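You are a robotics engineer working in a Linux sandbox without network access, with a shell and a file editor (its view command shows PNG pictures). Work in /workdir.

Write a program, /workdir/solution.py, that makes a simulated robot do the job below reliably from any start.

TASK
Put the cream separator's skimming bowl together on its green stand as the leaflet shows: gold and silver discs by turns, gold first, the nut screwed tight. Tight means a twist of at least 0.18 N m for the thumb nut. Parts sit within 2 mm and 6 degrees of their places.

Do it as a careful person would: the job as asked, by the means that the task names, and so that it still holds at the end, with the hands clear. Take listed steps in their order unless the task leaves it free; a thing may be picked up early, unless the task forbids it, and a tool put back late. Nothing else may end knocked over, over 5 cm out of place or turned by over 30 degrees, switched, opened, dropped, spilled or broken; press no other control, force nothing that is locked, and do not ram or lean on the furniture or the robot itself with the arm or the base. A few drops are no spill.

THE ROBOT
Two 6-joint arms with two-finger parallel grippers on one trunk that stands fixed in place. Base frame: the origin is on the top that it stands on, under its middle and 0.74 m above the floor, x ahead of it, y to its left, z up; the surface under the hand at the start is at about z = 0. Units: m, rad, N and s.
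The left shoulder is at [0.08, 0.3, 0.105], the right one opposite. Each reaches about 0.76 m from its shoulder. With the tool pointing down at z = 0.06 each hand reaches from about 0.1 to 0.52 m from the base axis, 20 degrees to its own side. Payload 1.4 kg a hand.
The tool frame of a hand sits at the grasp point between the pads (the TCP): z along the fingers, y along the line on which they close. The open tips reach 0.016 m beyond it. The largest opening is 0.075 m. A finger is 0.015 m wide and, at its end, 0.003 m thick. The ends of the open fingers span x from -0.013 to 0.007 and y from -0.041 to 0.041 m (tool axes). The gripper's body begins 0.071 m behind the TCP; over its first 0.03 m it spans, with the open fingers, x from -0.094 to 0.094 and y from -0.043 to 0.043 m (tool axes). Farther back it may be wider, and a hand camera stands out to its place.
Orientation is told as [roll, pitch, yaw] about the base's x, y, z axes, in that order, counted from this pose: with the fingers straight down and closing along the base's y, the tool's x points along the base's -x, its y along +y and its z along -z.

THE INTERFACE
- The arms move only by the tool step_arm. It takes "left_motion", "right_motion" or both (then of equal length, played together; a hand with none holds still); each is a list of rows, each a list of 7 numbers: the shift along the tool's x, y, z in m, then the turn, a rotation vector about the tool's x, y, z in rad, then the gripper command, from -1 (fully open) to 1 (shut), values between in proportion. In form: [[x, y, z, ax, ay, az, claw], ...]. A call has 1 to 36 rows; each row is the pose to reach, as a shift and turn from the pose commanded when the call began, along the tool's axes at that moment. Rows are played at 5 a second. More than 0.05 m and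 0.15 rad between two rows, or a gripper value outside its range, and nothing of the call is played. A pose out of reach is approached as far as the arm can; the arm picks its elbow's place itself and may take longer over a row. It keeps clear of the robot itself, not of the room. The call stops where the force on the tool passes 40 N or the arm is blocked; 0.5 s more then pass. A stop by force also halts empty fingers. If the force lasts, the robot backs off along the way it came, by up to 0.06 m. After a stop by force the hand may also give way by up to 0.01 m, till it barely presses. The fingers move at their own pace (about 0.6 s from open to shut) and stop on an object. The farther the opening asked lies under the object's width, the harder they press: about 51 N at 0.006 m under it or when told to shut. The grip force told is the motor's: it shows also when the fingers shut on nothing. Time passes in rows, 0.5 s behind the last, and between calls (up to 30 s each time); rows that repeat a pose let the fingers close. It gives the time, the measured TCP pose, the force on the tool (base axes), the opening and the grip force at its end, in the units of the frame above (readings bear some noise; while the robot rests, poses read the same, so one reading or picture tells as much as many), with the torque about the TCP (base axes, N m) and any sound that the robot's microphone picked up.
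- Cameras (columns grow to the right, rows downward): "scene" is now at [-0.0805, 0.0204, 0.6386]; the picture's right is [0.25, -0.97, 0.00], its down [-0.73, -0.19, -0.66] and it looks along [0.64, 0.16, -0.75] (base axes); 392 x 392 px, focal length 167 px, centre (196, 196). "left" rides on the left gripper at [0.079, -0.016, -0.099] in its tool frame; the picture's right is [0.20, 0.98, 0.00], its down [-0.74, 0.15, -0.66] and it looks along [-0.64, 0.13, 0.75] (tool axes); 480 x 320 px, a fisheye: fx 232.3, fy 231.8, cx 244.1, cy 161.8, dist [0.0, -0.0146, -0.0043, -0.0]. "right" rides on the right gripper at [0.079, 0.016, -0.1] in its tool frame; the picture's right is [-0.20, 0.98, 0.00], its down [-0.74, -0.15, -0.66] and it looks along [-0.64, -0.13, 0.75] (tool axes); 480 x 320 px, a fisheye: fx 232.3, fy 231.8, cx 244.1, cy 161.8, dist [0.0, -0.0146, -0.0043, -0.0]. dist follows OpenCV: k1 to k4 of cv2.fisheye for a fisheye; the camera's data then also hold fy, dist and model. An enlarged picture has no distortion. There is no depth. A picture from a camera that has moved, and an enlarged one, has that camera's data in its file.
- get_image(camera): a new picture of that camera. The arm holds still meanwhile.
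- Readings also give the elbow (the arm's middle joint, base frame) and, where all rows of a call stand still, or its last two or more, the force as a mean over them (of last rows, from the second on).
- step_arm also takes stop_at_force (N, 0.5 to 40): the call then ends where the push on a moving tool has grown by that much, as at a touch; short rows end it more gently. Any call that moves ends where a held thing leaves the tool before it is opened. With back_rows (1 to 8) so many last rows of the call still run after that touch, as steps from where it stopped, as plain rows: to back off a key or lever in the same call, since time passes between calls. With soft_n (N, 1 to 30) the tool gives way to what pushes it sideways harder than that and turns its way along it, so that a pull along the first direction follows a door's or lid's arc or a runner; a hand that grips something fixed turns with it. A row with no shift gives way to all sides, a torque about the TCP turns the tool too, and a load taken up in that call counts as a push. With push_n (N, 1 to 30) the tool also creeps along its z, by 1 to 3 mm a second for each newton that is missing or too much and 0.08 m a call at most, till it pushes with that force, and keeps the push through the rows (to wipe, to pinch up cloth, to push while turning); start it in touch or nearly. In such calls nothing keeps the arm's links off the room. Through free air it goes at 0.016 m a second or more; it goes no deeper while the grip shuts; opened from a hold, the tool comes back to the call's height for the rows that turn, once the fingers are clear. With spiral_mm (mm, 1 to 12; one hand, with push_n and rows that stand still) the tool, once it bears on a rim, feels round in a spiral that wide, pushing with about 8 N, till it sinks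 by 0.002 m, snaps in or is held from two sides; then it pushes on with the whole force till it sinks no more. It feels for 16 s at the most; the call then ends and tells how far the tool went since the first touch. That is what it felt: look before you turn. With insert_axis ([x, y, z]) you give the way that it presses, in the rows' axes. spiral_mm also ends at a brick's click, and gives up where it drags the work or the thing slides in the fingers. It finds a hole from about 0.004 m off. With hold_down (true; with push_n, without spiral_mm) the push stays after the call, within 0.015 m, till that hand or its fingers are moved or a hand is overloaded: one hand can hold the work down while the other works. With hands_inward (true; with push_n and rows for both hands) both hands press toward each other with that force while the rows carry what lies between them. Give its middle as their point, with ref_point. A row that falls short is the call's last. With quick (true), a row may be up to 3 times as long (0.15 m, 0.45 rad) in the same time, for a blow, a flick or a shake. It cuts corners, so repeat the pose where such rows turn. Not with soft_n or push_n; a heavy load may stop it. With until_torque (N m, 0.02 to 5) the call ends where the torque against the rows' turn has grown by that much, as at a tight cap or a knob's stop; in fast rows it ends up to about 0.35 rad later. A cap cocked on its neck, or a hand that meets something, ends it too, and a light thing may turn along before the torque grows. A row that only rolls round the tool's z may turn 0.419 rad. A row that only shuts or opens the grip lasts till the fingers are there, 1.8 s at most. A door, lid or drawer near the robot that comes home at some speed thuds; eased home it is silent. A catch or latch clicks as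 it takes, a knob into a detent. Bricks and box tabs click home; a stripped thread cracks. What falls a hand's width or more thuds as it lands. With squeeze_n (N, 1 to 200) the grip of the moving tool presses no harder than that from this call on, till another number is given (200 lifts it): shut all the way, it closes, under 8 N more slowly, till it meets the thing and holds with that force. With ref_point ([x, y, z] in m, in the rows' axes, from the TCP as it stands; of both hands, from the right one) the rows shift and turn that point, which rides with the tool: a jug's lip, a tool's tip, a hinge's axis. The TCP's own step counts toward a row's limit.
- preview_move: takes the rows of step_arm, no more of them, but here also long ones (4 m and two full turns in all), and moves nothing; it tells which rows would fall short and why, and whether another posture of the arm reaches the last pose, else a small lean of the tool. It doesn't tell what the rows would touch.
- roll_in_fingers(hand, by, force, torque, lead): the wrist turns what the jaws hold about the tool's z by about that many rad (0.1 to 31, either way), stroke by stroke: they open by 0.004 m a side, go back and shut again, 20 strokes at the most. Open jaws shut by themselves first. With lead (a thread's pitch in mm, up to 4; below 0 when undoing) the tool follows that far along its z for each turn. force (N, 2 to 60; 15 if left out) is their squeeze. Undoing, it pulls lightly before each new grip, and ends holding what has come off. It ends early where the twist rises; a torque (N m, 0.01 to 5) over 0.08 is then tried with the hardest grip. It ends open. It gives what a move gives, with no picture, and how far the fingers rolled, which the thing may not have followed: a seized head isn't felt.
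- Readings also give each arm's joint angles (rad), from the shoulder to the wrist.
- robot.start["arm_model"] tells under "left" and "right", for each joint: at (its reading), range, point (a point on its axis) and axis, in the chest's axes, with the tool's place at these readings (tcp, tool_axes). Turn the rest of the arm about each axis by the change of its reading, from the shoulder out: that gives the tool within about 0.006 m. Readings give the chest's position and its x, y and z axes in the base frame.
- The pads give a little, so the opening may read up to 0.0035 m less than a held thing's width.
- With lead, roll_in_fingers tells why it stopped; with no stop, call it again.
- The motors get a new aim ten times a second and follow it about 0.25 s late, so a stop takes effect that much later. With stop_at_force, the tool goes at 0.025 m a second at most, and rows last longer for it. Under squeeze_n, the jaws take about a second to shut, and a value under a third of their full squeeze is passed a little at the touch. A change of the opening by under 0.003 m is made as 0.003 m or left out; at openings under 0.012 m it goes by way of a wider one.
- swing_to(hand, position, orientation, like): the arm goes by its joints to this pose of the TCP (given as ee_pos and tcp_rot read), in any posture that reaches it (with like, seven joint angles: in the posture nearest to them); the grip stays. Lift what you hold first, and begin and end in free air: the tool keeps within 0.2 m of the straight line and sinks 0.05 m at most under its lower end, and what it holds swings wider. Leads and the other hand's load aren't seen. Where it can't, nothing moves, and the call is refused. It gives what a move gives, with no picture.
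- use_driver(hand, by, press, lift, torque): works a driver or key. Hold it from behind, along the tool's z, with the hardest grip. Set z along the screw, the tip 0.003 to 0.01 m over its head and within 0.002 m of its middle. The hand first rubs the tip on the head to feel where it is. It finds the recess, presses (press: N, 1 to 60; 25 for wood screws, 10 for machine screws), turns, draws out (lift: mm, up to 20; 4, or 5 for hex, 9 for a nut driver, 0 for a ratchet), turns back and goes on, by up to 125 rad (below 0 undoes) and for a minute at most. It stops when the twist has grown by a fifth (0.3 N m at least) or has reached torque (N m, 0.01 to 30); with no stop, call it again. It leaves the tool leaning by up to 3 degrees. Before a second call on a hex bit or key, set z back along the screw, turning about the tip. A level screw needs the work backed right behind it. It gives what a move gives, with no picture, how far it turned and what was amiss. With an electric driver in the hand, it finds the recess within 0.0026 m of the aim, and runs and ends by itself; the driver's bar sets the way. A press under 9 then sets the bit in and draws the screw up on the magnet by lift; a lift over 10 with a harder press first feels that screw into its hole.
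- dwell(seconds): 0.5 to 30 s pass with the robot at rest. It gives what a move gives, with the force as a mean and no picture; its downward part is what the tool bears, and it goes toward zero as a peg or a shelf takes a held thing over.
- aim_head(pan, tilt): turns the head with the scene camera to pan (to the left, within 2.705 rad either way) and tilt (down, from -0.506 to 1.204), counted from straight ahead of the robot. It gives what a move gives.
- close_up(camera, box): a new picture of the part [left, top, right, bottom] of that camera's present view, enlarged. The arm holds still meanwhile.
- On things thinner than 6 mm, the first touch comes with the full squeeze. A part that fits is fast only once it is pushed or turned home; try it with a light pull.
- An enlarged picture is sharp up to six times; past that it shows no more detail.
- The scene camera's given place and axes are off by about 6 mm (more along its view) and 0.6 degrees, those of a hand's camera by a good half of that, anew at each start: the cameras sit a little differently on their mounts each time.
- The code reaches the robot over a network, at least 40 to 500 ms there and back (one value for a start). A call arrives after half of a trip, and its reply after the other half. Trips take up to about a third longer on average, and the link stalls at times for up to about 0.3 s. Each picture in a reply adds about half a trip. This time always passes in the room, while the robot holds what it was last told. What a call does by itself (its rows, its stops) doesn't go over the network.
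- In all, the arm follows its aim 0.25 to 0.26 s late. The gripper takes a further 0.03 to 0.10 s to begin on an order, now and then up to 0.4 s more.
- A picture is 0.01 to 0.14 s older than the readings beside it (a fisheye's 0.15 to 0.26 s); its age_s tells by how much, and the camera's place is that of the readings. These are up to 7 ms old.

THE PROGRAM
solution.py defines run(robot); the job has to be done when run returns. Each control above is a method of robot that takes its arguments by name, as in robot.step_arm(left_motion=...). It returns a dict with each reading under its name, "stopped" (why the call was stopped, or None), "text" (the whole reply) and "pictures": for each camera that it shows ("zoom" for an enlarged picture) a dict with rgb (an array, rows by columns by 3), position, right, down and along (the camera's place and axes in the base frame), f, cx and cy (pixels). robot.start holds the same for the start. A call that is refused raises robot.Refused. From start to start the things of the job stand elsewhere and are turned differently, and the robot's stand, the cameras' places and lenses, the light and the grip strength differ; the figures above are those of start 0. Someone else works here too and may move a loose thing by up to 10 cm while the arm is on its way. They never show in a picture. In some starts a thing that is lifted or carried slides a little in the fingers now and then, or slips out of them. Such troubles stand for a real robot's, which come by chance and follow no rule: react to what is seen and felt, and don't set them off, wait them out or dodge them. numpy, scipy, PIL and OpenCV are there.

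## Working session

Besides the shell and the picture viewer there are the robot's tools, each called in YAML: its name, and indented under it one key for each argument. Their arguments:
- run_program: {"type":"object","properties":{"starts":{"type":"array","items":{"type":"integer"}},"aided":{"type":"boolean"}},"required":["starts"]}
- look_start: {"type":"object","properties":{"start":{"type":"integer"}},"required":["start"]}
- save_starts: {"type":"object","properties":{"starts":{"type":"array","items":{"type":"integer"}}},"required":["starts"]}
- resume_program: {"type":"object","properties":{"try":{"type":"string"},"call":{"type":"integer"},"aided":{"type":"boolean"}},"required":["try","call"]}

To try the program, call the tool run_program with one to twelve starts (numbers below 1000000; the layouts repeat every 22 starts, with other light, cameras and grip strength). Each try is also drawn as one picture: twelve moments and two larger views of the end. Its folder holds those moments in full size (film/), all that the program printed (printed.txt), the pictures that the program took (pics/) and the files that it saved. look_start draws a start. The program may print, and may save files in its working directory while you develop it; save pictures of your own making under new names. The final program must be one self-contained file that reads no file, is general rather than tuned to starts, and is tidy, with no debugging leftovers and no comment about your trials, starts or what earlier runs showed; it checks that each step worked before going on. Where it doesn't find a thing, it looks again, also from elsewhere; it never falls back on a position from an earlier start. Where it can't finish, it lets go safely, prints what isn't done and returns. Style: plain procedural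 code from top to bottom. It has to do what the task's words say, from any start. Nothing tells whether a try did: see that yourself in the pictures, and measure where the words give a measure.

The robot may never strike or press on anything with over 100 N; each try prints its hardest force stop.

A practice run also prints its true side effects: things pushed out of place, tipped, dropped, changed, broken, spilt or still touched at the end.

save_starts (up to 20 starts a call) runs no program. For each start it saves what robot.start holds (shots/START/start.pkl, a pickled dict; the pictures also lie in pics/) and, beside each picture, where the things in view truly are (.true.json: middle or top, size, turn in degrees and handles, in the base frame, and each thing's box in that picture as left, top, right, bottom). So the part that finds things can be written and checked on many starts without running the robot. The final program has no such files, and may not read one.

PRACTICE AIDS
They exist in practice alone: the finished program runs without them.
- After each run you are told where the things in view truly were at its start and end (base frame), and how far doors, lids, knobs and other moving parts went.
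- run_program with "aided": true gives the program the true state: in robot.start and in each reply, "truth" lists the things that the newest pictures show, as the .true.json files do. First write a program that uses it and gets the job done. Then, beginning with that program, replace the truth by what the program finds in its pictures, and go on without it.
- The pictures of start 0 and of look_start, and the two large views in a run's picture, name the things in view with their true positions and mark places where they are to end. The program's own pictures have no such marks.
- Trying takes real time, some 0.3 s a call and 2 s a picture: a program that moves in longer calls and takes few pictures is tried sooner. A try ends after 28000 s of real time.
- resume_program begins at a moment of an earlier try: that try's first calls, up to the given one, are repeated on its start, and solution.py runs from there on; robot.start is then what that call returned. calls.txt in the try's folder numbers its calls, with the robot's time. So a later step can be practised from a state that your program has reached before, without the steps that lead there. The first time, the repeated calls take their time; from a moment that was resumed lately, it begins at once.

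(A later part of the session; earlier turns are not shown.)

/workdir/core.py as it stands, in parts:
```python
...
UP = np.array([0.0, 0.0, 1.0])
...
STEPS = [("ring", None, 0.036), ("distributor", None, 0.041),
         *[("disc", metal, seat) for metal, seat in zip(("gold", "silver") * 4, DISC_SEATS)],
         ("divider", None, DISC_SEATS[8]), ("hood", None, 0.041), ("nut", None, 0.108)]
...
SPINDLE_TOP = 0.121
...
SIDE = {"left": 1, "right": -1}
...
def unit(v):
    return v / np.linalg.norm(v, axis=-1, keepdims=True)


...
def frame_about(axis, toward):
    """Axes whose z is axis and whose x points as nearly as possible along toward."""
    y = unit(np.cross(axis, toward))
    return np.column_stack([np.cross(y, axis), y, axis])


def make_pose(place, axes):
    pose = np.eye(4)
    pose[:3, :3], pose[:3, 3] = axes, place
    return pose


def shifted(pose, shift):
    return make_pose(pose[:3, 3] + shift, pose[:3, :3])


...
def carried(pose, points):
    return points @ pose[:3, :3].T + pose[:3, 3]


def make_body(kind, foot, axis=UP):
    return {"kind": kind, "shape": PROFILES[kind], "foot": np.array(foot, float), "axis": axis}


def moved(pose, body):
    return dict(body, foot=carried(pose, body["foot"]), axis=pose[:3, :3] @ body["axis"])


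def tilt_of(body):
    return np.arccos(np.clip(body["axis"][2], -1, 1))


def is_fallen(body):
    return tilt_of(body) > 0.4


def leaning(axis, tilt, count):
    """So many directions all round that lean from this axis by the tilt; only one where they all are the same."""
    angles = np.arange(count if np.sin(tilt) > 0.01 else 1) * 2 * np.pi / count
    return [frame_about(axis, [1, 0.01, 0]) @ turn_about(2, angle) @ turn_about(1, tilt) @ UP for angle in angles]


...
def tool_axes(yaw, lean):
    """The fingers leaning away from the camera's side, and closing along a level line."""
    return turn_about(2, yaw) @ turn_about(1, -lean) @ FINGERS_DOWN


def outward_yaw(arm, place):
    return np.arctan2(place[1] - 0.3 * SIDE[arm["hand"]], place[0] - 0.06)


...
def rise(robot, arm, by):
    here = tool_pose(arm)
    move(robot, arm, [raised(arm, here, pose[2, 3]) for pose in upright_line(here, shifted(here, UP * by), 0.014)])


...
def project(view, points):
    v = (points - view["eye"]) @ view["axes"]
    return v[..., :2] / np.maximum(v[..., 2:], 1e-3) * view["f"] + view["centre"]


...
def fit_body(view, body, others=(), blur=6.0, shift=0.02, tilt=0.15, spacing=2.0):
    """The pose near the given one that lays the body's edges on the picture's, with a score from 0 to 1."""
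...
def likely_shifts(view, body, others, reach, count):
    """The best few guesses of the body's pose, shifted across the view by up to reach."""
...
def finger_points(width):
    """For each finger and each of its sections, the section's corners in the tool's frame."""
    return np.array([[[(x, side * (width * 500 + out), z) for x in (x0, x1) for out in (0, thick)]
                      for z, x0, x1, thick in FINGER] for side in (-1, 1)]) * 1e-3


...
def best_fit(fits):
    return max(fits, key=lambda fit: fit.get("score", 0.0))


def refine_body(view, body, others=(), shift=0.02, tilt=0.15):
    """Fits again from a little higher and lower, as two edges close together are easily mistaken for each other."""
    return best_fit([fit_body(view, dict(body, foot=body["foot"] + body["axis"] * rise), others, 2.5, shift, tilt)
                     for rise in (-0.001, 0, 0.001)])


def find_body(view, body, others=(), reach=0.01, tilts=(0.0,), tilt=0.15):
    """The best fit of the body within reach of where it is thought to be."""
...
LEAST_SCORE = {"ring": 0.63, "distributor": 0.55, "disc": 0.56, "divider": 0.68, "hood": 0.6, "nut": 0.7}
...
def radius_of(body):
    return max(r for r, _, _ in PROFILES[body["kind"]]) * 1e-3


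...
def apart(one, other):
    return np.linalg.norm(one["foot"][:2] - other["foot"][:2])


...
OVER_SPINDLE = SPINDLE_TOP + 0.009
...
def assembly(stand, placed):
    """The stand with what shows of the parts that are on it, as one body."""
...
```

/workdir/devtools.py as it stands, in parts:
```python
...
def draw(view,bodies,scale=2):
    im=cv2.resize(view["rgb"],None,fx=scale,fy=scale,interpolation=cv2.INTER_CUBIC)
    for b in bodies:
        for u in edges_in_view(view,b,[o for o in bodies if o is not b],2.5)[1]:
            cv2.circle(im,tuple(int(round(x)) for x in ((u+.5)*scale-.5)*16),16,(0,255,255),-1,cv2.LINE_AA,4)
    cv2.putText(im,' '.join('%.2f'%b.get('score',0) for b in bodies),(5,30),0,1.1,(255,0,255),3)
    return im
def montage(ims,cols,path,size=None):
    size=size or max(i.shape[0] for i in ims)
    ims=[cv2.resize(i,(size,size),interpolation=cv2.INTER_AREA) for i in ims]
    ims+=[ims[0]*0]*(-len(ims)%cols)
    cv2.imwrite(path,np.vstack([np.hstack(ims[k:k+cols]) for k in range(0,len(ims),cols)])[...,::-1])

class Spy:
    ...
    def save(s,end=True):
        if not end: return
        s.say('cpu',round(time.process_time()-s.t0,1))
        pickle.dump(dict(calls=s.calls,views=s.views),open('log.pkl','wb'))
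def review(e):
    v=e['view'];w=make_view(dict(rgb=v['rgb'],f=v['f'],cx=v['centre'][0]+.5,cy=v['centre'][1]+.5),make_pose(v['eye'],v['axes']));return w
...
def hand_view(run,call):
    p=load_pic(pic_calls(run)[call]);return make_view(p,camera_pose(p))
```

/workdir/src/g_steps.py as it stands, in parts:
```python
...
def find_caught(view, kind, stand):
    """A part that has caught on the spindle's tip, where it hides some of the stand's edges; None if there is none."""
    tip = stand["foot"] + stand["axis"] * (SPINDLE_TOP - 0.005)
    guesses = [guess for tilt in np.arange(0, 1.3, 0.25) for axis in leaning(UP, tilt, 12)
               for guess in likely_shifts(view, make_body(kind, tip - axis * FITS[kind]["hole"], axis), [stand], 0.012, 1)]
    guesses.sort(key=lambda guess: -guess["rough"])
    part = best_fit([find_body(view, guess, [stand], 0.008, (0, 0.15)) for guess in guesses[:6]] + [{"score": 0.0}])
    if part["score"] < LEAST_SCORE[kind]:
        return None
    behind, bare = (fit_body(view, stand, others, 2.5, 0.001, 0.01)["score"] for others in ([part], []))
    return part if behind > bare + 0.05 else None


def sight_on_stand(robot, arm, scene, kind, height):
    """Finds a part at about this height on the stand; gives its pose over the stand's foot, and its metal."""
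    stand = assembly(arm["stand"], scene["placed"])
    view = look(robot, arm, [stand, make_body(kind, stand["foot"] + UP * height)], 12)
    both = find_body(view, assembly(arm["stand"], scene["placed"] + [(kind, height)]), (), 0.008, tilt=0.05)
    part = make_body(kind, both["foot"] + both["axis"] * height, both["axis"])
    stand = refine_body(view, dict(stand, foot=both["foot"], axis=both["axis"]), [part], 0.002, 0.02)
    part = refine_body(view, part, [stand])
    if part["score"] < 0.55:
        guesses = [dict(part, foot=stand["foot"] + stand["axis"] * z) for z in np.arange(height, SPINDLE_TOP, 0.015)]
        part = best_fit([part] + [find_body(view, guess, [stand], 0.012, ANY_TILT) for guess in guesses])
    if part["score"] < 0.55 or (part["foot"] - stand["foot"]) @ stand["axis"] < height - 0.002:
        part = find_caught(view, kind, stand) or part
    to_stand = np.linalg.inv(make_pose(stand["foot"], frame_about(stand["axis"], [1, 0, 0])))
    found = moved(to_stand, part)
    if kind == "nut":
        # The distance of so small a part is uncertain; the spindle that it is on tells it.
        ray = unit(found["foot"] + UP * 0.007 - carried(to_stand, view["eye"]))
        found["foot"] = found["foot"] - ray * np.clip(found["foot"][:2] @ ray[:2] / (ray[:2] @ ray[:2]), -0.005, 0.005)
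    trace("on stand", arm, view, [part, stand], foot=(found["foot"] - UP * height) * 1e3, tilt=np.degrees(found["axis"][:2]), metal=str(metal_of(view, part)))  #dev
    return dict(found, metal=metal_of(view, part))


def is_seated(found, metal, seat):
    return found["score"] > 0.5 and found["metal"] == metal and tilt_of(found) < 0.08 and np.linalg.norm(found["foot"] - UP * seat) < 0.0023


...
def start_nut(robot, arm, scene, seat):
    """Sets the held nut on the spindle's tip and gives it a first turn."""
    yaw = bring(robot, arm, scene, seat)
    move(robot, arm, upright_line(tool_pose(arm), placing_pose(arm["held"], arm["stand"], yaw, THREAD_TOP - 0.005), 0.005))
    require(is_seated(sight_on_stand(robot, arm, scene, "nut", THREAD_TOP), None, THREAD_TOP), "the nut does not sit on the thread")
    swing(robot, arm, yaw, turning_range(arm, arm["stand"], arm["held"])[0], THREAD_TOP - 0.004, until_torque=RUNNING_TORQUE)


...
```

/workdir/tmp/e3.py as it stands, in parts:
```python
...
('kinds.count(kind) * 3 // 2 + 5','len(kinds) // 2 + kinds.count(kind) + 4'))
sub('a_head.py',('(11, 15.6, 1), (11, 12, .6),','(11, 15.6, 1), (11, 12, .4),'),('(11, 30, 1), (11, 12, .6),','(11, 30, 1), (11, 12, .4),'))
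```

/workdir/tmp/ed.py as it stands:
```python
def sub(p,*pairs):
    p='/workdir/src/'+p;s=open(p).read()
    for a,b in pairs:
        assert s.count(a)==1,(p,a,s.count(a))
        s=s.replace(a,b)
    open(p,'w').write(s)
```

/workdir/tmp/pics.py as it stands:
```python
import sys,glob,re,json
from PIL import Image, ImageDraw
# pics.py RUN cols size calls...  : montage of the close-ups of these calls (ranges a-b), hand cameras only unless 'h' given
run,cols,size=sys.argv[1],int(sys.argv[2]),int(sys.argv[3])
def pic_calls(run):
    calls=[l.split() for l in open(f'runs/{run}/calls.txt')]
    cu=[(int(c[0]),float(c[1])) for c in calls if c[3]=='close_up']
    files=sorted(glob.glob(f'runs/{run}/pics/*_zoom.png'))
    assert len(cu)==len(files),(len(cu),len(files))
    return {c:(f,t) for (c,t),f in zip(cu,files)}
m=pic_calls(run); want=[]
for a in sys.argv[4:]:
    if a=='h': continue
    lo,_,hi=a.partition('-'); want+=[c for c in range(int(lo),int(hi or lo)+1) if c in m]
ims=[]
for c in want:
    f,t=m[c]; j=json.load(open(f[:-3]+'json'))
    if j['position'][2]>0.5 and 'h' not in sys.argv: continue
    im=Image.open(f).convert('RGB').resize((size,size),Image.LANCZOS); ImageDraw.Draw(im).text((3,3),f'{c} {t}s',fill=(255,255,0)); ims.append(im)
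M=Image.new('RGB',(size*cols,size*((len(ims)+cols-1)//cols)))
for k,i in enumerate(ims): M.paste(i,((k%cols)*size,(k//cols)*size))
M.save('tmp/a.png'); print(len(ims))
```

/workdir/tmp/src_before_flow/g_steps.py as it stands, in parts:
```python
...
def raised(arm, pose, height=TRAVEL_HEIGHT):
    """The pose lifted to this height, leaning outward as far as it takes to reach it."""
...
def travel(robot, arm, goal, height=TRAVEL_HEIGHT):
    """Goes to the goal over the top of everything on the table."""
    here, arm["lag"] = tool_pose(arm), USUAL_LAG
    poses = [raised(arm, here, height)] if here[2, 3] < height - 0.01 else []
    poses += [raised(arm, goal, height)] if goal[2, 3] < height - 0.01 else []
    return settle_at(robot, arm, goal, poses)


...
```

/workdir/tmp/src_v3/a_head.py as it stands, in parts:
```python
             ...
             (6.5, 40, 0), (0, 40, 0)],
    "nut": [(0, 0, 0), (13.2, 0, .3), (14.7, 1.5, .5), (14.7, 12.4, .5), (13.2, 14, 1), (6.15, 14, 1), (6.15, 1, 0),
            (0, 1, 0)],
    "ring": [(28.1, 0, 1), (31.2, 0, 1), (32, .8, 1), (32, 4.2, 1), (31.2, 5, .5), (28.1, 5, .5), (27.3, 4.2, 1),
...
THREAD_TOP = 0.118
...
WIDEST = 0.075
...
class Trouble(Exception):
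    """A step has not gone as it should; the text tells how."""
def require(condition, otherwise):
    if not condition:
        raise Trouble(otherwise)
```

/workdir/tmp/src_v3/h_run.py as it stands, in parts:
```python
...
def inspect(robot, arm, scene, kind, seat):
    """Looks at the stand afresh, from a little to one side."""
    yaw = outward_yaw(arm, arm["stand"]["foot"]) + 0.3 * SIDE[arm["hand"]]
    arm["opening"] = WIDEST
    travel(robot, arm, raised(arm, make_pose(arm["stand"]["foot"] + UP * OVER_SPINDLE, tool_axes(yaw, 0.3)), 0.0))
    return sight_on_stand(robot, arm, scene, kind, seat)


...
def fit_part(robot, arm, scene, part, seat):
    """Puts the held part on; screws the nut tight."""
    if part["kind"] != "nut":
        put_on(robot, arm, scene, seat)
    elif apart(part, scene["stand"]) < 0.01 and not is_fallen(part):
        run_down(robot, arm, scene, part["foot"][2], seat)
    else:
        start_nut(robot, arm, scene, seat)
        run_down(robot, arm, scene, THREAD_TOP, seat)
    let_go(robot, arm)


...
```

```bash
cd /workdir && cat > tmp/n3.py <<'E'
import sys; sys.path.insert(0,'/workdir')
from devtools import *
import pickle
D=[d for d in pickle.load(open('tmp/nutviews.pkl','rb')) if d[0] not in('028_start72','037_start56')]
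def mount_of(hand):
    s=SIDE[hand]
    R=np.column_stack([[0.20*s,0.98,0],[-0.74,0.15*s,-0.66],[-0.64,0.13*s,0.75]]);u,_,vt=np.linalg.svd(R)
    return make_pose([0.079,-0.016*s,-0.0995],u@vt)
def masked(v,nut):
    view=review(dict(view=v));cam=make_pose(v['eye'],v['axes'])
    tool=min([cam@np.linalg.inv(mount_of(h)) for h in SIDE],key=lambda T:abs((np.linalg.inv(T)@np.r_[nut['foot'],1])[1]))
    tool=shifted(tool,tool[:3,1]*(np.linalg.inv(tool)@np.r_[nut['foot'],1])[1])
    free=np.ones(view['free'].shape,np.uint8)
    for sections in project(view,carried(tool,finger_points(0.028))):
        for pair in zip(sections,sections[1:]):
            cv2.fillConvexPoly(free,cv2.convexHull(np.clip(np.vstack(pair),-5000,5000).astype(np.int32)),0)
    view['free']=cv2.erode(free,np.ones((7,7),np.uint8))>0
    return view
V=[(masked(d[2][1],d[3][1][1]),*d[3][1]) for d in D]
def ev(shape):
    o=[]
    for v,st,nut in V:
        n=refine_body(v,dict(nut,shape=shape),[st]);n=refine_body(v,n,[st])
        F=frame_about(st['axis'],st['foot']-v['eye']);o.append([n['score'],*((n['foot']-st['foot'])@F*1e3),*np.degrees(n['axis']@F)[:2]])
    return np.array(o)
if __name__=='__main__':
    np.set_printoptions(precision=2,suppress=True,linewidth=160)
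    for R,r,c,h,H in [(14.7,13.2,1.5,6.15,14),(14.85,13.2,1.5,6.15,14),(14.85,13.35,1.5,6.2,14),(14.9,13.4,1.5,6.2,14),(14.9,13.5,1.5,6.25,14),(15,13.5,1.5,6.25,14),(14.9,13.4,1.5,6.2,14.2),(14.9,13.4,1.5,6.3,14.2),(14.9,13.2,1.7,6.2,14.2)]:
        shape=[(0,0,0),(r,0,.3),(R,c,.5),(R,H-c,.5),(r,H,1),(h,H,1),(h,1,0),(0,1,0)]
        o=ev(shape);print((R,r,c,h,H),o.mean(0),o.std(0))
    montage([draw(v,[n]) for v,st,n in V[:6]],3,'tmp/a.png',600)
E
python tmp/n3.py
```

```text
(14.7, 13.2, 1.5, 6.15, 14) [  0.8   -1.16  -0.06 118.57  -0.29  -0.07] [0.04 0.51 0.4  0.16 0.49 0.27]
(14.85, 13.2, 1.5, 6.15, 14) [  0.8   -0.87  -0.08 118.51  -0.31  -0.03] [0.04 0.52 0.42 0.17 0.48 0.24]
(14.85, 13.35, 1.5, 6.2, 14) [  0.81  -0.62  -0.07 118.43  -0.19  -0.04] [0.04 0.55 0.43 0.18 0.45 0.25]
(14.9, 13.4, 1.5, 6.2, 14) [  0.81  -0.43  -0.08 118.39  -0.15  -0.05] [0.04 0.48 0.43 0.15 0.44 0.24]
(14.9, 13.5, 1.5, 6.25, 14) [  0.8   -0.26  -0.09 118.33  -0.07  -0.03] [0.04 0.58 0.44 0.17 0.43 0.25]
(15, 13.5, 1.5, 6.25, 14) [  0.8    0.    -0.09 118.27  -0.09  -0.05] [0.04 0.52 0.44 0.16 0.41 0.23]
(14.9, 13.4, 1.5, 6.2, 14.2) [  0.81   0.76  -0.07 117.93  -0.31  -0.06] [0.04 0.54 0.42 0.17 0.47 0.26]
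(14.9, 13.4, 1.5, 6.3, 14.2) [  0.79   0.79  -0.08 117.91  -0.27  -0.05] [0.04 0.57 0.42 0.19 0.48 0.27]
(14.9, 13.2, 1.7, 6.2, 14.2) [  0.75  -0.19  -0.07 118.16  -0.28  -0.03] [0.04 0.64 0.42 0.19 0.55 0.25]
```

View /workdir/tmp/a.png

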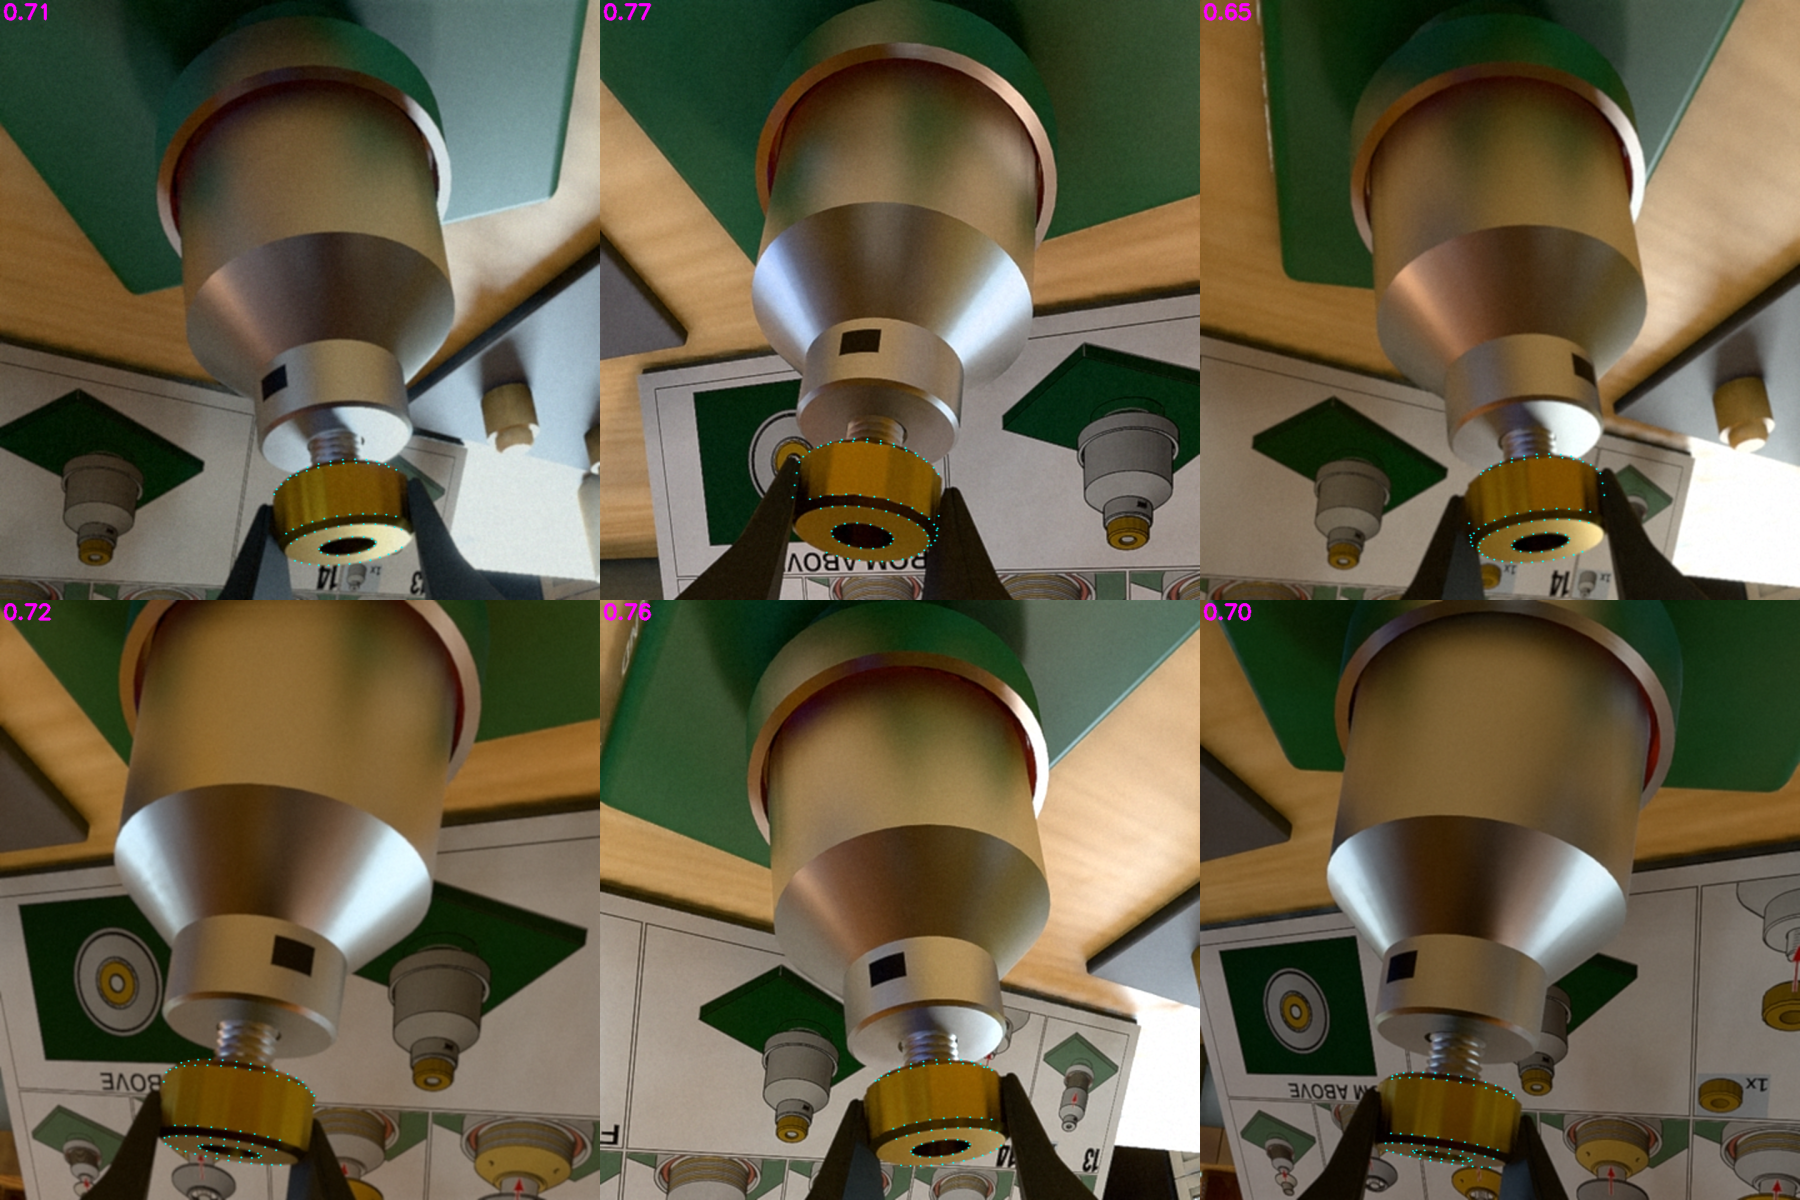

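```bash
cd /workdir && cat > tmp/n4.py <<'E'
import sys; sys.path.insert(0,'/workdir')
from devtools import *
import pickle
np.set_printoptions(precision=1,suppress=True,linewidth=160)
for run,c,vs,res in pickle.load(open('tmp/nutviews.pkl','rb')):
    if run=='028_start72': continue
    (s0,n0),(s1,n1)=res;c0,c1=[make_pose(v['eye'],v['axes']) for v in vs]
    rigid=moved(c1@np.linalg.inv(c0),n0)
    F0=frame_about(s0['axis'],s0['foot']-vs[0]['eye']);F1=frame_about(s1['axis'],s1['foot']-vs[1]['eye'])
    print(run,'before',(n0['foot']-s0['foot'])@F0*1e3,'rigid',(rigid['foot']-s1['foot'])@F1*1e3,np.degrees(rigid['axis']@F1)[:2],'seen',(n1['foot']-s1['foot'])@F1*1e3,np.degrees(n1['axis']@F1)[:2],'readings move',(rigid['foot']-n0['foot'])@F0*1e3, 'stand',s0['foot'][:2]*100,'eye',vs[0]['eye']*100)
placed=[(k,s) for k,_,s in STEPS[:-1]]
v=hand_view('037_start56',274)
ray=unit(v['axes']@np.r_[(np.array([270,400])-v['centre'])/v['f'],1]);top=v['eye']+ray*0.128
st=find_body(v,assembly(make_body('stand',[*top[:2],top[2]-0.12]),placed),(),0.03,tilt=0.05)
print(st['score'])
tip=st['foot']+st['axis']*(SPINDLE_TOP-0.005)
guesses=[g for tilt in np.arange(0,1.3,.25) for axis in leaning(UP,tilt,12) for g in likely_shifts(v,make_body('nut',tip,axis),[st],0.012,1)]
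guesses.sort(key=lambda g:-g['rough'])
fits=[find_body(v,g,[st],0.008,(0,.15)) for g in guesses[:6]]
for f in fits: print(round(f['score'],2),(f['foot']-st['foot'])*1e3,np.degrees(tilt_of(f)))
p=best_fit(fits);print([fit_body(v,st,o,2.5,0.001,0.01)['score'] for o in([p],[])])
montage([draw(v,[st,p])],1,'tmp/a.png',800)
E
python tmp/n4.py
```

```text
022_start27 before [  0.3   0.  127.7] rigid [  0.1  -0.1 118.2] [-1.2  0.1] seen [ -1.1  -0.3 118.6] [-1.1  0.1] readings move [ -0.6  -1.  -10.3] stand [38.5  5.7] eye [27.7 -3.6 18.9]
028_start38 before [ -1.3   0.2 125.8] rigid [ -1.7  -0.6 119.2] [-1.3  0.3] seen [ -2.4  -0.5 119.2] [-0.6 -0.2] readings move [-0.5 -0.9 -8.2] stand [44.3  8.3] eye [32.2 13.  19.4]
028_start41 before [ -1.3  -0.9 125.1] rigid [ -1.3   0.3 118.9] [-0.   0.7] seen [ -1.6   0.5 118.8] [-0.3  0.1] readings move [-0.5 -0.5 -7.1] stand [40.   4.5] eye [29.3 -4.9 18.6]
030_start39 before [ -0.6   0.6 126.1] rigid [  0.1  -0.4 118.2] [-0.7  0.3] seen [ -1.8  -0.1 118.5] [-0.1 -0.2] readings move [ 0.6 -1.4 -8.9] stand [44.4  7.8] eye [31.7 12.9 16.1]
030_start43 before [  0.9  -0.3 122.8] rigid [ -0.    0.4 118. ] [-0.7  0.7] seen [ -2.    0.2 118.7] [-0.8  0.5] readings move [-0.6 -0.4 -6.2] stand [41.4  1.7] eye [30.  -5.1 18.3]
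030_start76 before [ -0.7   0.1 128.4] rigid [ -1.1   0.8 118.6] [-0.6  0.3] seen [ -0.6   1.  118.5] [-0.1  0. ] readings move [ -0.7   0.1 -11.1] stand [42.2  5.6] eye [29.9 11.9 16. ]
036_start23 before [ -0.8   0.8 128.8] rigid [  1.6  -1.  117.7] [-0.8 -0.5] seen [ -2.2  -0.4 118.9] [ 0.6 -0.7] readings move [  1.   -1.4 -12. ] stand [32.3  4.4] eye [21.1 12.7 17.3]
036_start29 before [  0.3   0.2 128.6] rigid [  2.5  -0.7 118. ] [-1.   0.2] seen [ -2.1  -0.3 118.6] [ 0.8 -0.1] readings move [  1.2  -0.1 -11.9] stand [43.1  7.4] eye [30.3 13.5 15.7]
036_start37 before [ -1.    0.2 127.7] rigid [  0.4  -0.4 118.9] [0. 0.] seen [ -1.4  -0.6 118.8] [ 0.  -0.5] readings move [ -0.3  -2.4 -10.2] stand [38.2  5.7] eye [27.5 -3.4 17.8]
037_start26 before [  0.4   0.8 126.7] rigid [ -0.5  -0.4 118.7] [-0.4  0.1] seen [ -1.6  -0.5 118.8] [-0.2 -0.2] readings move [-1.1 -1.9 -9.6] stand [35.2  4.3] eye [25.5 -4.6 17.7]
037_start49 before [ -0.3   0.8 126.7] rigid [ -0.2   0.2 118.7] [-0.7  0.6] seen [ -0.6   0.1 118.5] [-0.3  0.4] readings move [-0.4 -2.2 -8.6] stand [38.1  5. ] eye [27.7 -4.4 18.9]
037_start52 before [ -0.7   0.7 127.9] rigid [ -0.2  -0.1 118.1] [-0.9  0.5] seen [ -1.3   0.1 118.3] [ 0.2 -0.1] readings move [ -1.1  -0.9 -11.3] stand [39.1  2.4] eye [26.4 10.3 16.6]
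037_start56 before [ -0.4  -1.1 129.1] rigid [  3.1   0.  119.9] [-1.1  0.4] seen [  1.4  -0.2 120.4] [8.4 1.2] readings move [  2.9   1.4 -10.2] stand [39.3  2.7] eye [28.9 -5.8 19.8]
037_start56 before [ -1.1   0.4 130.3] rigid [  4.4   1.4 118.1] [-1.   0.4] seen [  1.9   1.  120.1] [13.4  1.5] readings move [  4.5   0.3 -13.1] stand [39.3  2.8] eye [28.8 -5.5 20. ]
0.6580087200499628
0.8 [ -4.2  -5.3 117.9] 34.26228747391281
0.8 [ -4.1  -5.3 117.8] 34.25464778592444
0.8 [ -4.2  -5.3 117.9] 34.26417726999595
0.5 [ -8.5  -7.7 120.3] 70.90033374661724
0.8 [ -4.2  -5.3 117.9] 34.26354003806319
0.49 [ 11.9   3.  107.3] 61.68100335758663
[0.7005714589918588, 0.6577022246312388]
```

View /workdir/tmp/a.png

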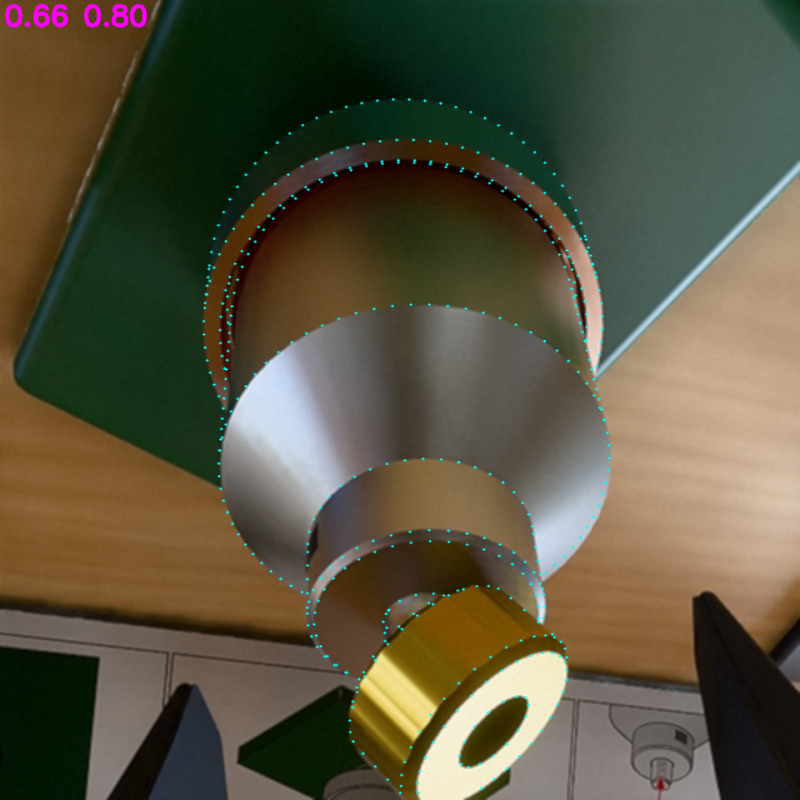

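```bash
cd /workdir && for r in 037_start52 036_start47 037_start94 036_start29; do echo $r; grep -n aim_head runs/$r/calls.txt | awk '{printf "%s:%s ", $1,$2}'; echo; done
```

```text
037_start52
9:9:26.3 230:230:441.7 
036_start47
9:9:33.0 165:165:351.3 184:184:406.4 
037_start94
9:9:29.8 119:119:297.5 
036_start29
9:9:35.2 
```

```bash
cd /workdir && python tmp/pics.py 037_start52 8 200 220-245 h; cp tmp/a.png tmp/b1.png; python tmp/pics.py 036_start47 8 200 155-164 172-183 191-196; cp tmp/a.png tmp/b2.png; python tmp/pics.py 037_start94 8 200 100-118 126-140; cp tmp/a.png tmp/b3.png; python - <<'E'
from PIL import Image
ims=[Image.open(f'/workdir/tmp/b{k}.png') for k in (1,2,3)]
M=Image.new('RGB',(1600,sum(i.height+10 for i in ims)),'white');y=0
for i in ims: M.paste(i,(0,y));y+=i.height+10
M.save('/workdir/tmp/a.png')
E
```

```text
12
8
10
```

View /workdir/tmp/a.png

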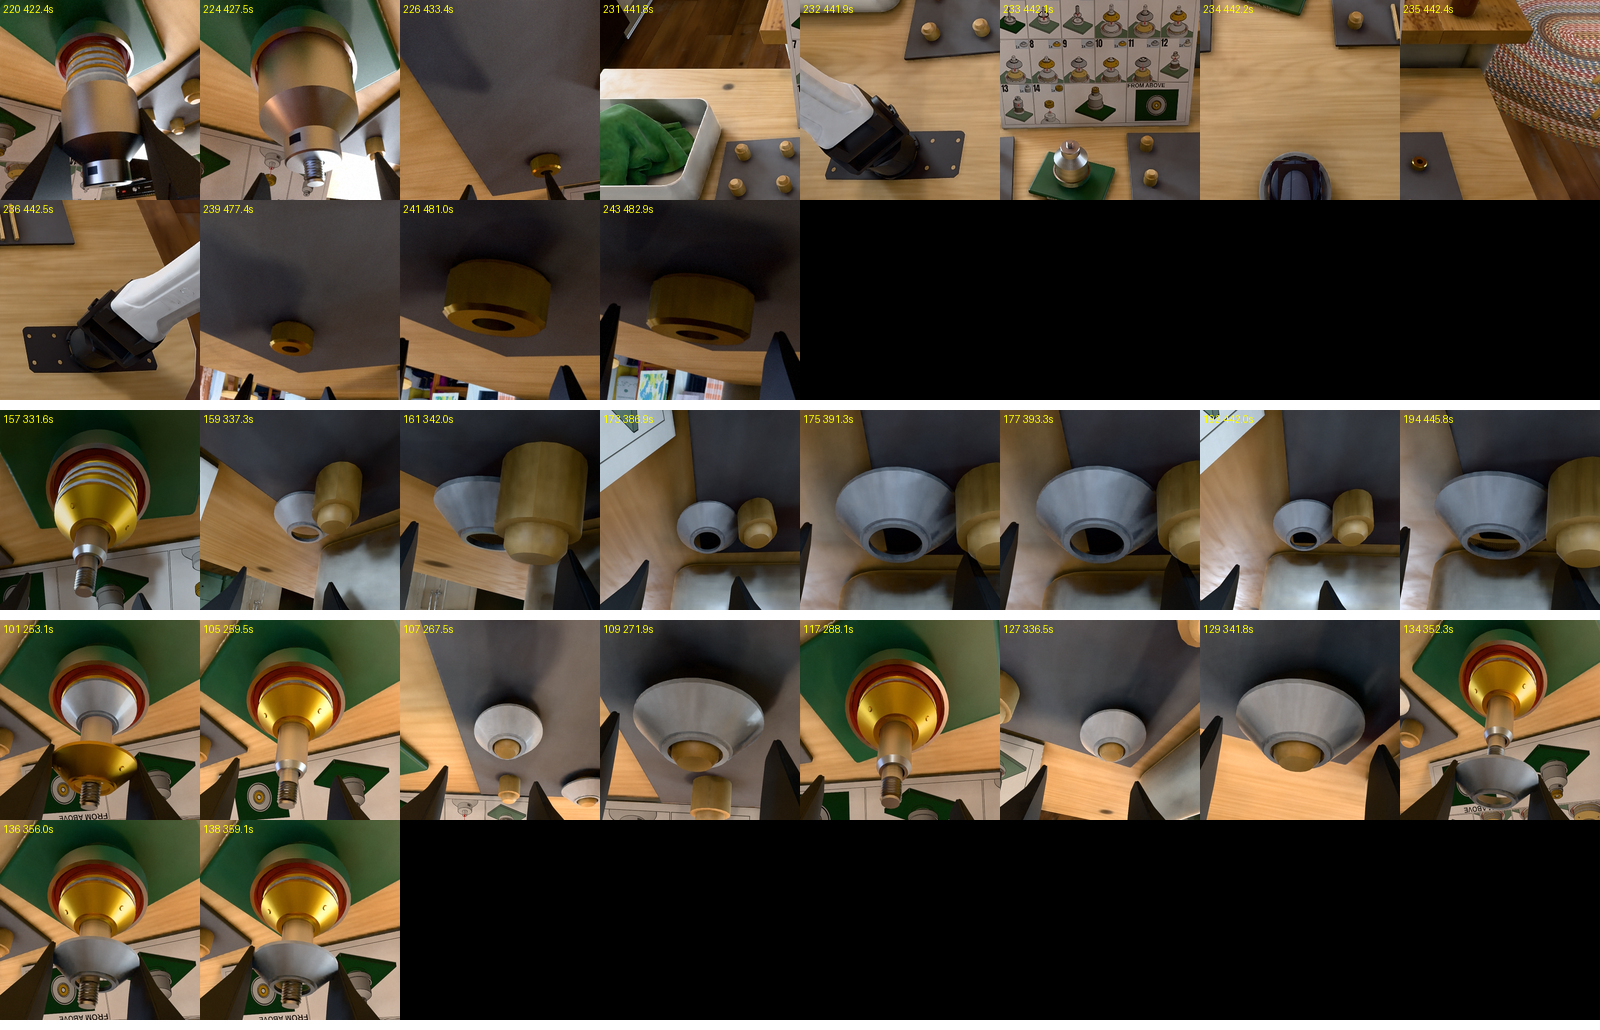

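```bash
cd /workdir && grep -n "#dev" src/g_steps.py src/h_run.py | cut -c1-170; cat tmp/sol_near.py; sed -n 1,40p tmp/sv4.py
```

```text
src/g_steps.py:44:    trace("shut", arm)  #dev
src/g_steps.py:62:    trace("sight", arm, view, [found], guess=guess)  #dev
src/g_steps.py:85:        trace("miss", arm, miss=miss * 1e3, roll=step_between(goal, tool_pose(arm))[3:] * 1e3)  #dev
src/g_steps.py:90:    trace("down", arm, err=step_between(goal, tool_pose(arm)) * 1e3)  #dev
src/g_steps.py:116:        trace("down", taker, err=step_between(grip_pose(found, grip), tool_pose(taker)) * 1e3)  #dev
src/g_steps.py:133:    trace("both", arm, view, [part, stand], guess=guess)  #dev
src/g_steps.py:149:        trace("line up", arm, miss=miss * 1e3, tilt=np.degrees(part["axis"][:2]), foot=arm["held"]["foot"] * 1e3)  #dev
src/g_steps.py:179:    trace("lowered", arm, err=(tool_pose(arm) - goal)[:3, 3] * 1e3)  #dev
src/g_steps.py:184:            trace("wiggled", arm, err=(tool_pose(arm) - goal)[:3, 3] * 1e3)  #dev
src/g_steps.py:235:    trace("on stand", arm, view, [part, stand], foot=(found["foot"] - UP * height) * 1e3, tilt=np.degrees(found["axis"][:2]), metal=str(metal_of(view, 
src/g_steps.py:283:        trace("stroke", arm, height=height * 1e3, yaw=np.degrees(yaw_of(arm)), nut=robot.nut())  #dev
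src/g_steps.py:306:            trace("tighten", arm, aim=np.degrees(yaw), yaw=np.degrees(yaw_of(arm)), nut=robot.nut())  #dev
src/h_run.py:73:    trace("PART", arm, kind=f"{kind} {part['metal']}", foot=part["foot"] * 1e3, tilt=np.degrees(tilt_of(part)), grip=np.r_[np.degrees([grip["yaw"], np.arc
src/h_run.py:95:            trace("TROUBLE", text=f"in {action.__name__}: {trouble}")  #dev
src/h_run.py:119:            trace("TROUBLE", arm, text=str(trouble))  #dev
import sys; sys.path.insert(0,'/workdir')
from devtools import *
import traceback
# the parts nearest to the bases: take, bring to the spindle, set down again
def run(robot):
    spy=Spy(robot); robot=spy
    try:
        arms, scene = [make_arm(robot, hand) for hand in SIDE], {"placed": [], "parts": [], "failures": []}
        for arm in arms:
            again(calibrate_camera, robot, arm); again(park, robot, arm)
        survey(robot, arms, scene)
        discs=sorted([p for p in scene['parts'] if p['kind']=='disc'],key=lambda p:np.hypot(p['foot'][0]-.06,abs(p['foot'][1])-.3))
        for n,part in enumerate(discs[:2]):
            arm,part,grip=choose(arms,scene,[part],0.065)
            park(robot,arms[arm is arms[0]])
            try:
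                take(robot,arm,scene,part,grip)
                spy.say('joints',arm['joints'].round(3),'room',joint_room(arm,tool_pose(arm)))
                if n==1: arm['base_gap']+=0.024
                rise(robot,arm,0.04); check_hold(arm)
                travel(robot,arm,raised(arm,make_pose([0.33,0.1*SIDE[arm['hand']],0.16],tool_axes(0,0.4))))
                check_hold(arm); spy.say('CARRIED')
            except Trouble as t:
                spy.say('TROUBLE',t,'joints',arm['joints'].round(3),'offsets',arm['offsets'].round(3))
            arm['base_gap']=BASE_GAP; arm['stand']['sighted']=True
            again(free_hand,robot,arms,arm,scene); arm['stand']['sighted']=False
        for arm in arms: again(park,robot,arm)
    except Exception: spy.say(traceback.format_exc())
    spy.save()
import sys;sys.path.insert(0,'/workdir')
from devtools import *
from multiprocessing import Pool
core.trace=lambda *a,**k:0
P={int(d.split('start')[1]):d for d in sorted(glob.glob('/workdir/runs/02[56]_start*'))}
OLD=pickle.load(open('/workdir/tmp/panos.pkl','rb'))
class R: pass
def entry(s): return pickle.load(open(P[s]+'/log.pkl','rb'))['views'][0] if s in P else pickle.load(open('/workdir/runs/024_start57/log.pkl','rb'))['views'][[e['tag'] for e in pickle.load(open('/workdir/runs/024_start57/log.pkl','rb'))['views']].index('parts')] if s==57 else OLD[s]
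def job(s):
    cv2.setNumThreads(1)
    e=entry(s);v=review(e)
    r=R();r.start=pickle.load(open('/workdir/shots/0/start.pkl','rb'));arms=[make_arm(r,h) for h in SIDE]
    core.park=lambda *a:0;core.head_view=lambda *x:v
    S={'placed':[],'failures':[],'parts':[]};t=time.time();survey(r,arms,S)
    T=[o for o in {(o['name'],tuple(o['centre'])):o for o in (e['truth'] if s in P else truth_of(s%22))}.values() if o['name'] in KIND]
    d0=S['stand']['foot'][:2]-[o for o in T if o['name']=='bowl stand'][0]['centre'][:2]
    o=[f'== {s} ({s%22}) t{time.time()-t:.0f} n{len(S["parts"])} stand {np.round(d0*1e3)} wall {len(S["walls"])} '+' '.join(f"{(p['metal'] or p['kind'])[:3]}{p['score']*100:.0f}" for p in S['parts'][-4:])]
    for b in S['parts']:
        q=min(T,key=lambda q:np.linalg.norm(middle_of(b)[:2]-d0-q['centre'][:2]));d=(middle_of(b)-q['centre']-[*d0,0])*1e3
        bad=KIND[q['name']]!=b['kind'] or {'plain disc':'silver','studded disc':'gold'}.get(q['name'])!=b['metal']
        if bad or abs(d[2])>2.5 or abs(np.degrees(tilt_of(b))-q['tilt'])>4 or np.linalg.norm(d)>15: o.append(f"   {'BAD' if bad else ''} {b['kind']} {b['score']:.2f} d{np.round(d)} tilt {q['tilt']}/{np.degrees(tilt_of(b)):.0f}")
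    S.pop('first view')
    return '\n'.join(o),S
if __name__=='__main__':
    ids=[int(a) for a in sys.argv[1:]] or list(P)+[57]+list(OLD)
    with Pool(2) as p: Rr=p.map(job,ids,1)
    print('\n'.join(r[0] for r in Rr))
    if len(sys.argv)==1: pickle.dump(dict(zip(ids,[r[1] for r in Rr])),open('/workdir/tmp/scenes4.pkl','wb'))
```

```bash
cd /workdir && python - <<'E'
import sys
sys.path.insert(0,'tmp')
from ed import sub
sub('a_head.py',
('''    "nut": [(0, 0, 0), (13.2, 0, .3), (14.7, 1.5, .5), (14.7, 12.4, .5), (13.2, 14, 1), (6.15, 14, 1), (6.15, 1, 0),
''','''    "nut": [(0, 0, 0), (13.4, 0, .3), (14.9, 1.5, .5), (14.9, 12.6, .5), (13.4, 14.1, 1), (6.2, 14.1, 1), (6.2, 1, 0),
'''))
sub('g_steps.py',
('''    return part if behind > bare + 0.05 else None
''','''    return part if behind > bare + 1.8 * radius_of(part) else None
'''),
('''    if part["score"] < 0.55 or (part["foot"] - stand["foot"]) @ stand["axis"] < height - 0.002:
''','''    if part["score"] < LEAST_SCORE[kind] or (part["foot"] - stand["foot"]) @ stand["axis"] < height - 0.002:
'''),
('''    require(is_seated(sight_on_stand(robot, arm, scene, "nut", THREAD_TOP), None, THREAD_TOP), "the nut does not sit on the thread")
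''','''    if not is_seated(sight_on_stand(robot, arm, scene, "nut", THREAD_TOP), None, THREAD_TOP):
        rise(robot, arm, 0.02)
        raise Trouble("the nut does not sit on the thread")
'''))
sub('h_run.py',
('''    elif apart(part, scene["stand"]) < 0.01 and not is_fallen(part):
''','''    elif apart(part, scene["stand"]) < 0.01 and tilt_of(part) < 0.1 and part["foot"][2] < THREAD_TOP + 0.0015:
'''),
('''    """Looks at the stand afresh, from a little to one side."""
    yaw = outward_yaw(arm, arm["stand"]["foot"]) + 0.3 * SIDE[arm["hand"]]
    arm["opening"] = WIDEST
    travel(robot, arm, raised(arm, make_pose(arm["stand"]["foot"] + UP * OVER_SPINDLE, tool_axes(yaw, 0.3)), 0.0))
    return sight_on_stand(robot, arm, scene, kind, seat)
''','''    """Looks at the stand afresh from a little to one side, and from the other if no such part shows."""
    arm["opening"] = WIDEST
    for aside in (0.3, -0.3):
        yaw = outward_yaw(arm, arm["stand"]["foot"]) + aside * SIDE[arm["hand"]]
        travel(robot, arm, raised(arm, make_pose(arm["stand"]["foot"] + UP * OVER_SPINDLE, tool_axes(yaw, 0.3)), 0.0))
        found = sight_on_stand(robot, arm, scene, kind, seat)
        if found["score"] > LEAST_SCORE[kind] or is_seated(found, found["metal"], seat):
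            break
    return found
'''))
E
python build.py; python tmp/lint.py
grep -h "on stand" runs/0{19,20,21,23,24,27}_*/log.txt | awk '{k=$7; s=$8; n[k]++; if(!(k in m)||s<m[k])m[k]=s; l[k]=l[k]" "s} END{for(k in n) print k,n[k],l[k]}' | cut -c1-900
```

```text
unused {'run'}
lines 1554 longest 141 []
divider 11  0.79 0.76 0.82 0.84 0.82 0.85 0.79 0.77 0.55 0.86 0.76
nut 54  0.83 0.86 0.86 0.88 0.81 0.75 0.84 0.86 0.84 0.80 0.82 0.78 0.76 0.91 0.91 0.92 0.83 0.89 0.75 0.89 0.86 0.87 0.88 0.82 0.77 0.83 0.82 0.78 0.81 0.76 0.82 0.89 0.88 0.90 0.88 0.84 0.82 0.81 0.81 0.82 0.75 0.78 0.73 0.74 0.69 0.84 0.82 0.83 0.84 0.78 0.72 0.47 0.89 0.79
distributor 25  0.81 0.78 0.83 0.82 0.75 0.39 0.81 0.82 0.76 0.36 0.38 0.47 0.45 0.43 0.34 0.78 0.80 0.80 0.76 0.70 0.79 0.43 0.77 0.72 0.78
ring 21  0.68 0.68 0.76 0.70 0.72 0.73 0.67 0.68 0.69 0.39 0.78 0.68 0.79 0.71 0.66 0.67 0.63 0.75 0.78 0.66 0.70
hood 14  0.78 0.80 0.52 0.84 0.84 0.81 0.86 0.80 0.74 0.83 0.51 0.83 0.85 0.80
disc 83  0.73 0.81 0.73 0.79 0.71 0.74 0.70 0.71 0.72 0.77 0.69 0.74 0.67 0.73 0.61 0.72 0.79 0.79 0.71 0.76 0.68 0.77 0.66 0.74 0.74 0.79 0.71 0.76 0.68 0.77 0.67 0.77 0.77 0.80 0.73 0.75 0.70 0.77 0.72 0.76 0.76 0.84 0.77 0.78 0.76 0.78 0.66 0.79 0.64 0.68 0.55 0.66 0.59 0.68 0.55 0.62 0.74 0.81 0.75 0.77 0.69 0.75 0.74 0.74 0.78 0.79 0.65 0.83 0.55 0.58 0.71 0.71 0.73 0.81 0.65 0.72 0.76 0.80 0.79 0.76 0.80 0.56 0.80
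```

```bash
cd /workdir && grep "on stand" runs/0{19,20,21,23,24,27}_*/log.txt | awk '$8<0.645' | cut -c6-200
```

```text
019_start34/log.txt:[168 311.8] v57 on stand L disc 0.61 stand 0.68 foot [-0.3  0.6 -0. ] tilt [ 0.7 -0.6] metal gold
020_start44/log.txt:[226 356.4] v77 on stand L hood 0.52 stand 0.87 foot [  1.2  -1.2 -25.5] tilt [3.1 4. ] metal None
021_start40/log.txt:[40 74.8] v13 on stand L distributor 0.39 stand 0.75 foot [-0.   0.  -1.4] tilt [-0.5 -0.2] metal None
021_start48/log.txt:[71 170.3] v23 on stand L disc 0.64 stand 0.74 foot [-0.4  0.4  0.6] tilt [-0.4  0.1] metal gold
021_start48/log.txt:[103 241.0] v34 on stand L disc 0.55 stand 0.65 foot [0.  0.  0.1] tilt [ 0.1 -0.2] metal gold
021_start48/log.txt:[133 306.8] v44 on stand L disc 0.59 stand 0.65 foot [ 0.8  0.7 -0.1] tilt [ 0.1 -0.3] metal gold
021_start48/log.txt:[163 366.1] v54 on stand L disc 0.55 stand 0.63 foot [-0.4  0.7 -0.2] tilt [-0.2 -0.8] metal gold
021_start48/log.txt:[180 399.5] v60 on stand L disc 0.62 stand 0.65 foot [-0.8  1.   0.6] tilt [ 0.4 -0.5] metal silver
023_start28/log.txt:[63 155.7] v17 on stand L distributor 0.36 stand 0.64 foot [  8.4  13.2 -24.1] tilt [-16.8   1.7] metal None
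023_start28/log.txt:[140 527.0] v37 on stand R distributor 0.38 stand 0.71 foot [18.7 -3.7 62.5] tilt [15.4 -2.1] metal None
023_start32/log.txt:[128 474.5] v30 on stand L ring 0.39 stand 0.82 foot [-0.6  1.5  2.2] tilt [-4.2 -6.3] metal None
023_start33/log.txt:[62 168.0] v19 on stand R distributor 0.47 stand 0.74 foot [  7.6 -11.   84.4] tilt [0.7 7.6] metal None
023_start33/log.txt:[93 294.4] v26 on stand L distributor 0.45 stand 0.72 foot [ 17.4 -10.7  77.5] tilt [ -5.5 -10.6] metal None
023_start33/log.txt:[109 350.6] v30 on stand L distributor 0.43 stand 0.72 foot [ 8.2 -6.5 86.8] tilt [ -7.3 -12. ] metal None
023_start33/log.txt:[141 497.6] v37 on stand R distributor 0.34 stand 0.27 foot [-5.6 -8.3 -6.8] tilt [-14.4  -1.6] metal None
023_start35/log.txt:[74 162.0] v23 on stand R divider 0.55 stand 0.23 foot [9.8 1.5 6.7] tilt [-5.6 -3.1] metal None
024_start55/log.txt:[109 277.3] v29 on stand R disc 0.55 stand 0.76 foot [ 4.6  2.6 -8.8] tilt [ -3.9 -10.5] metal gold
024_start55/log.txt:[129 339.8] v33 on stand L disc 0.58 stand 0.77 foot [ 1.1 -0.1 -6.7] tilt [-5.3  0.7] metal gold
024_start57/log.txt:[48 127.8] v15 on stand L ring 0.63 stand 0.71 foot [ 0.7 -0.7 -0.8] tilt [ 0.4 -0.2] metal None
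024_start57/log.txt:[228 801.2] v72 on stand R hood 0.51 stand 0.17 foot [ 6.9  8.3 64.4] tilt [14.8  0.8] metal None
027_start148/log.txt:[50 113.4] v16 on stand L distributor 0.43 stand 0.76 foot [  6.5  13.8 -24.6] tilt [-16.8   0.6] metal None
027_start149/log.txt:[139 349.7] v38 on stand L nut 0.47 stand 0.71 foot [-13.6   1.5  -1.8] tilt [-3.2  0.4] metal None
027_start151/log.txt:[70 150.4] v23 on stand L disc 0.56 stand 0.78 foot [-1.1  0.4 -2.8] tilt [ 2.3 -0.1] metal silver
```

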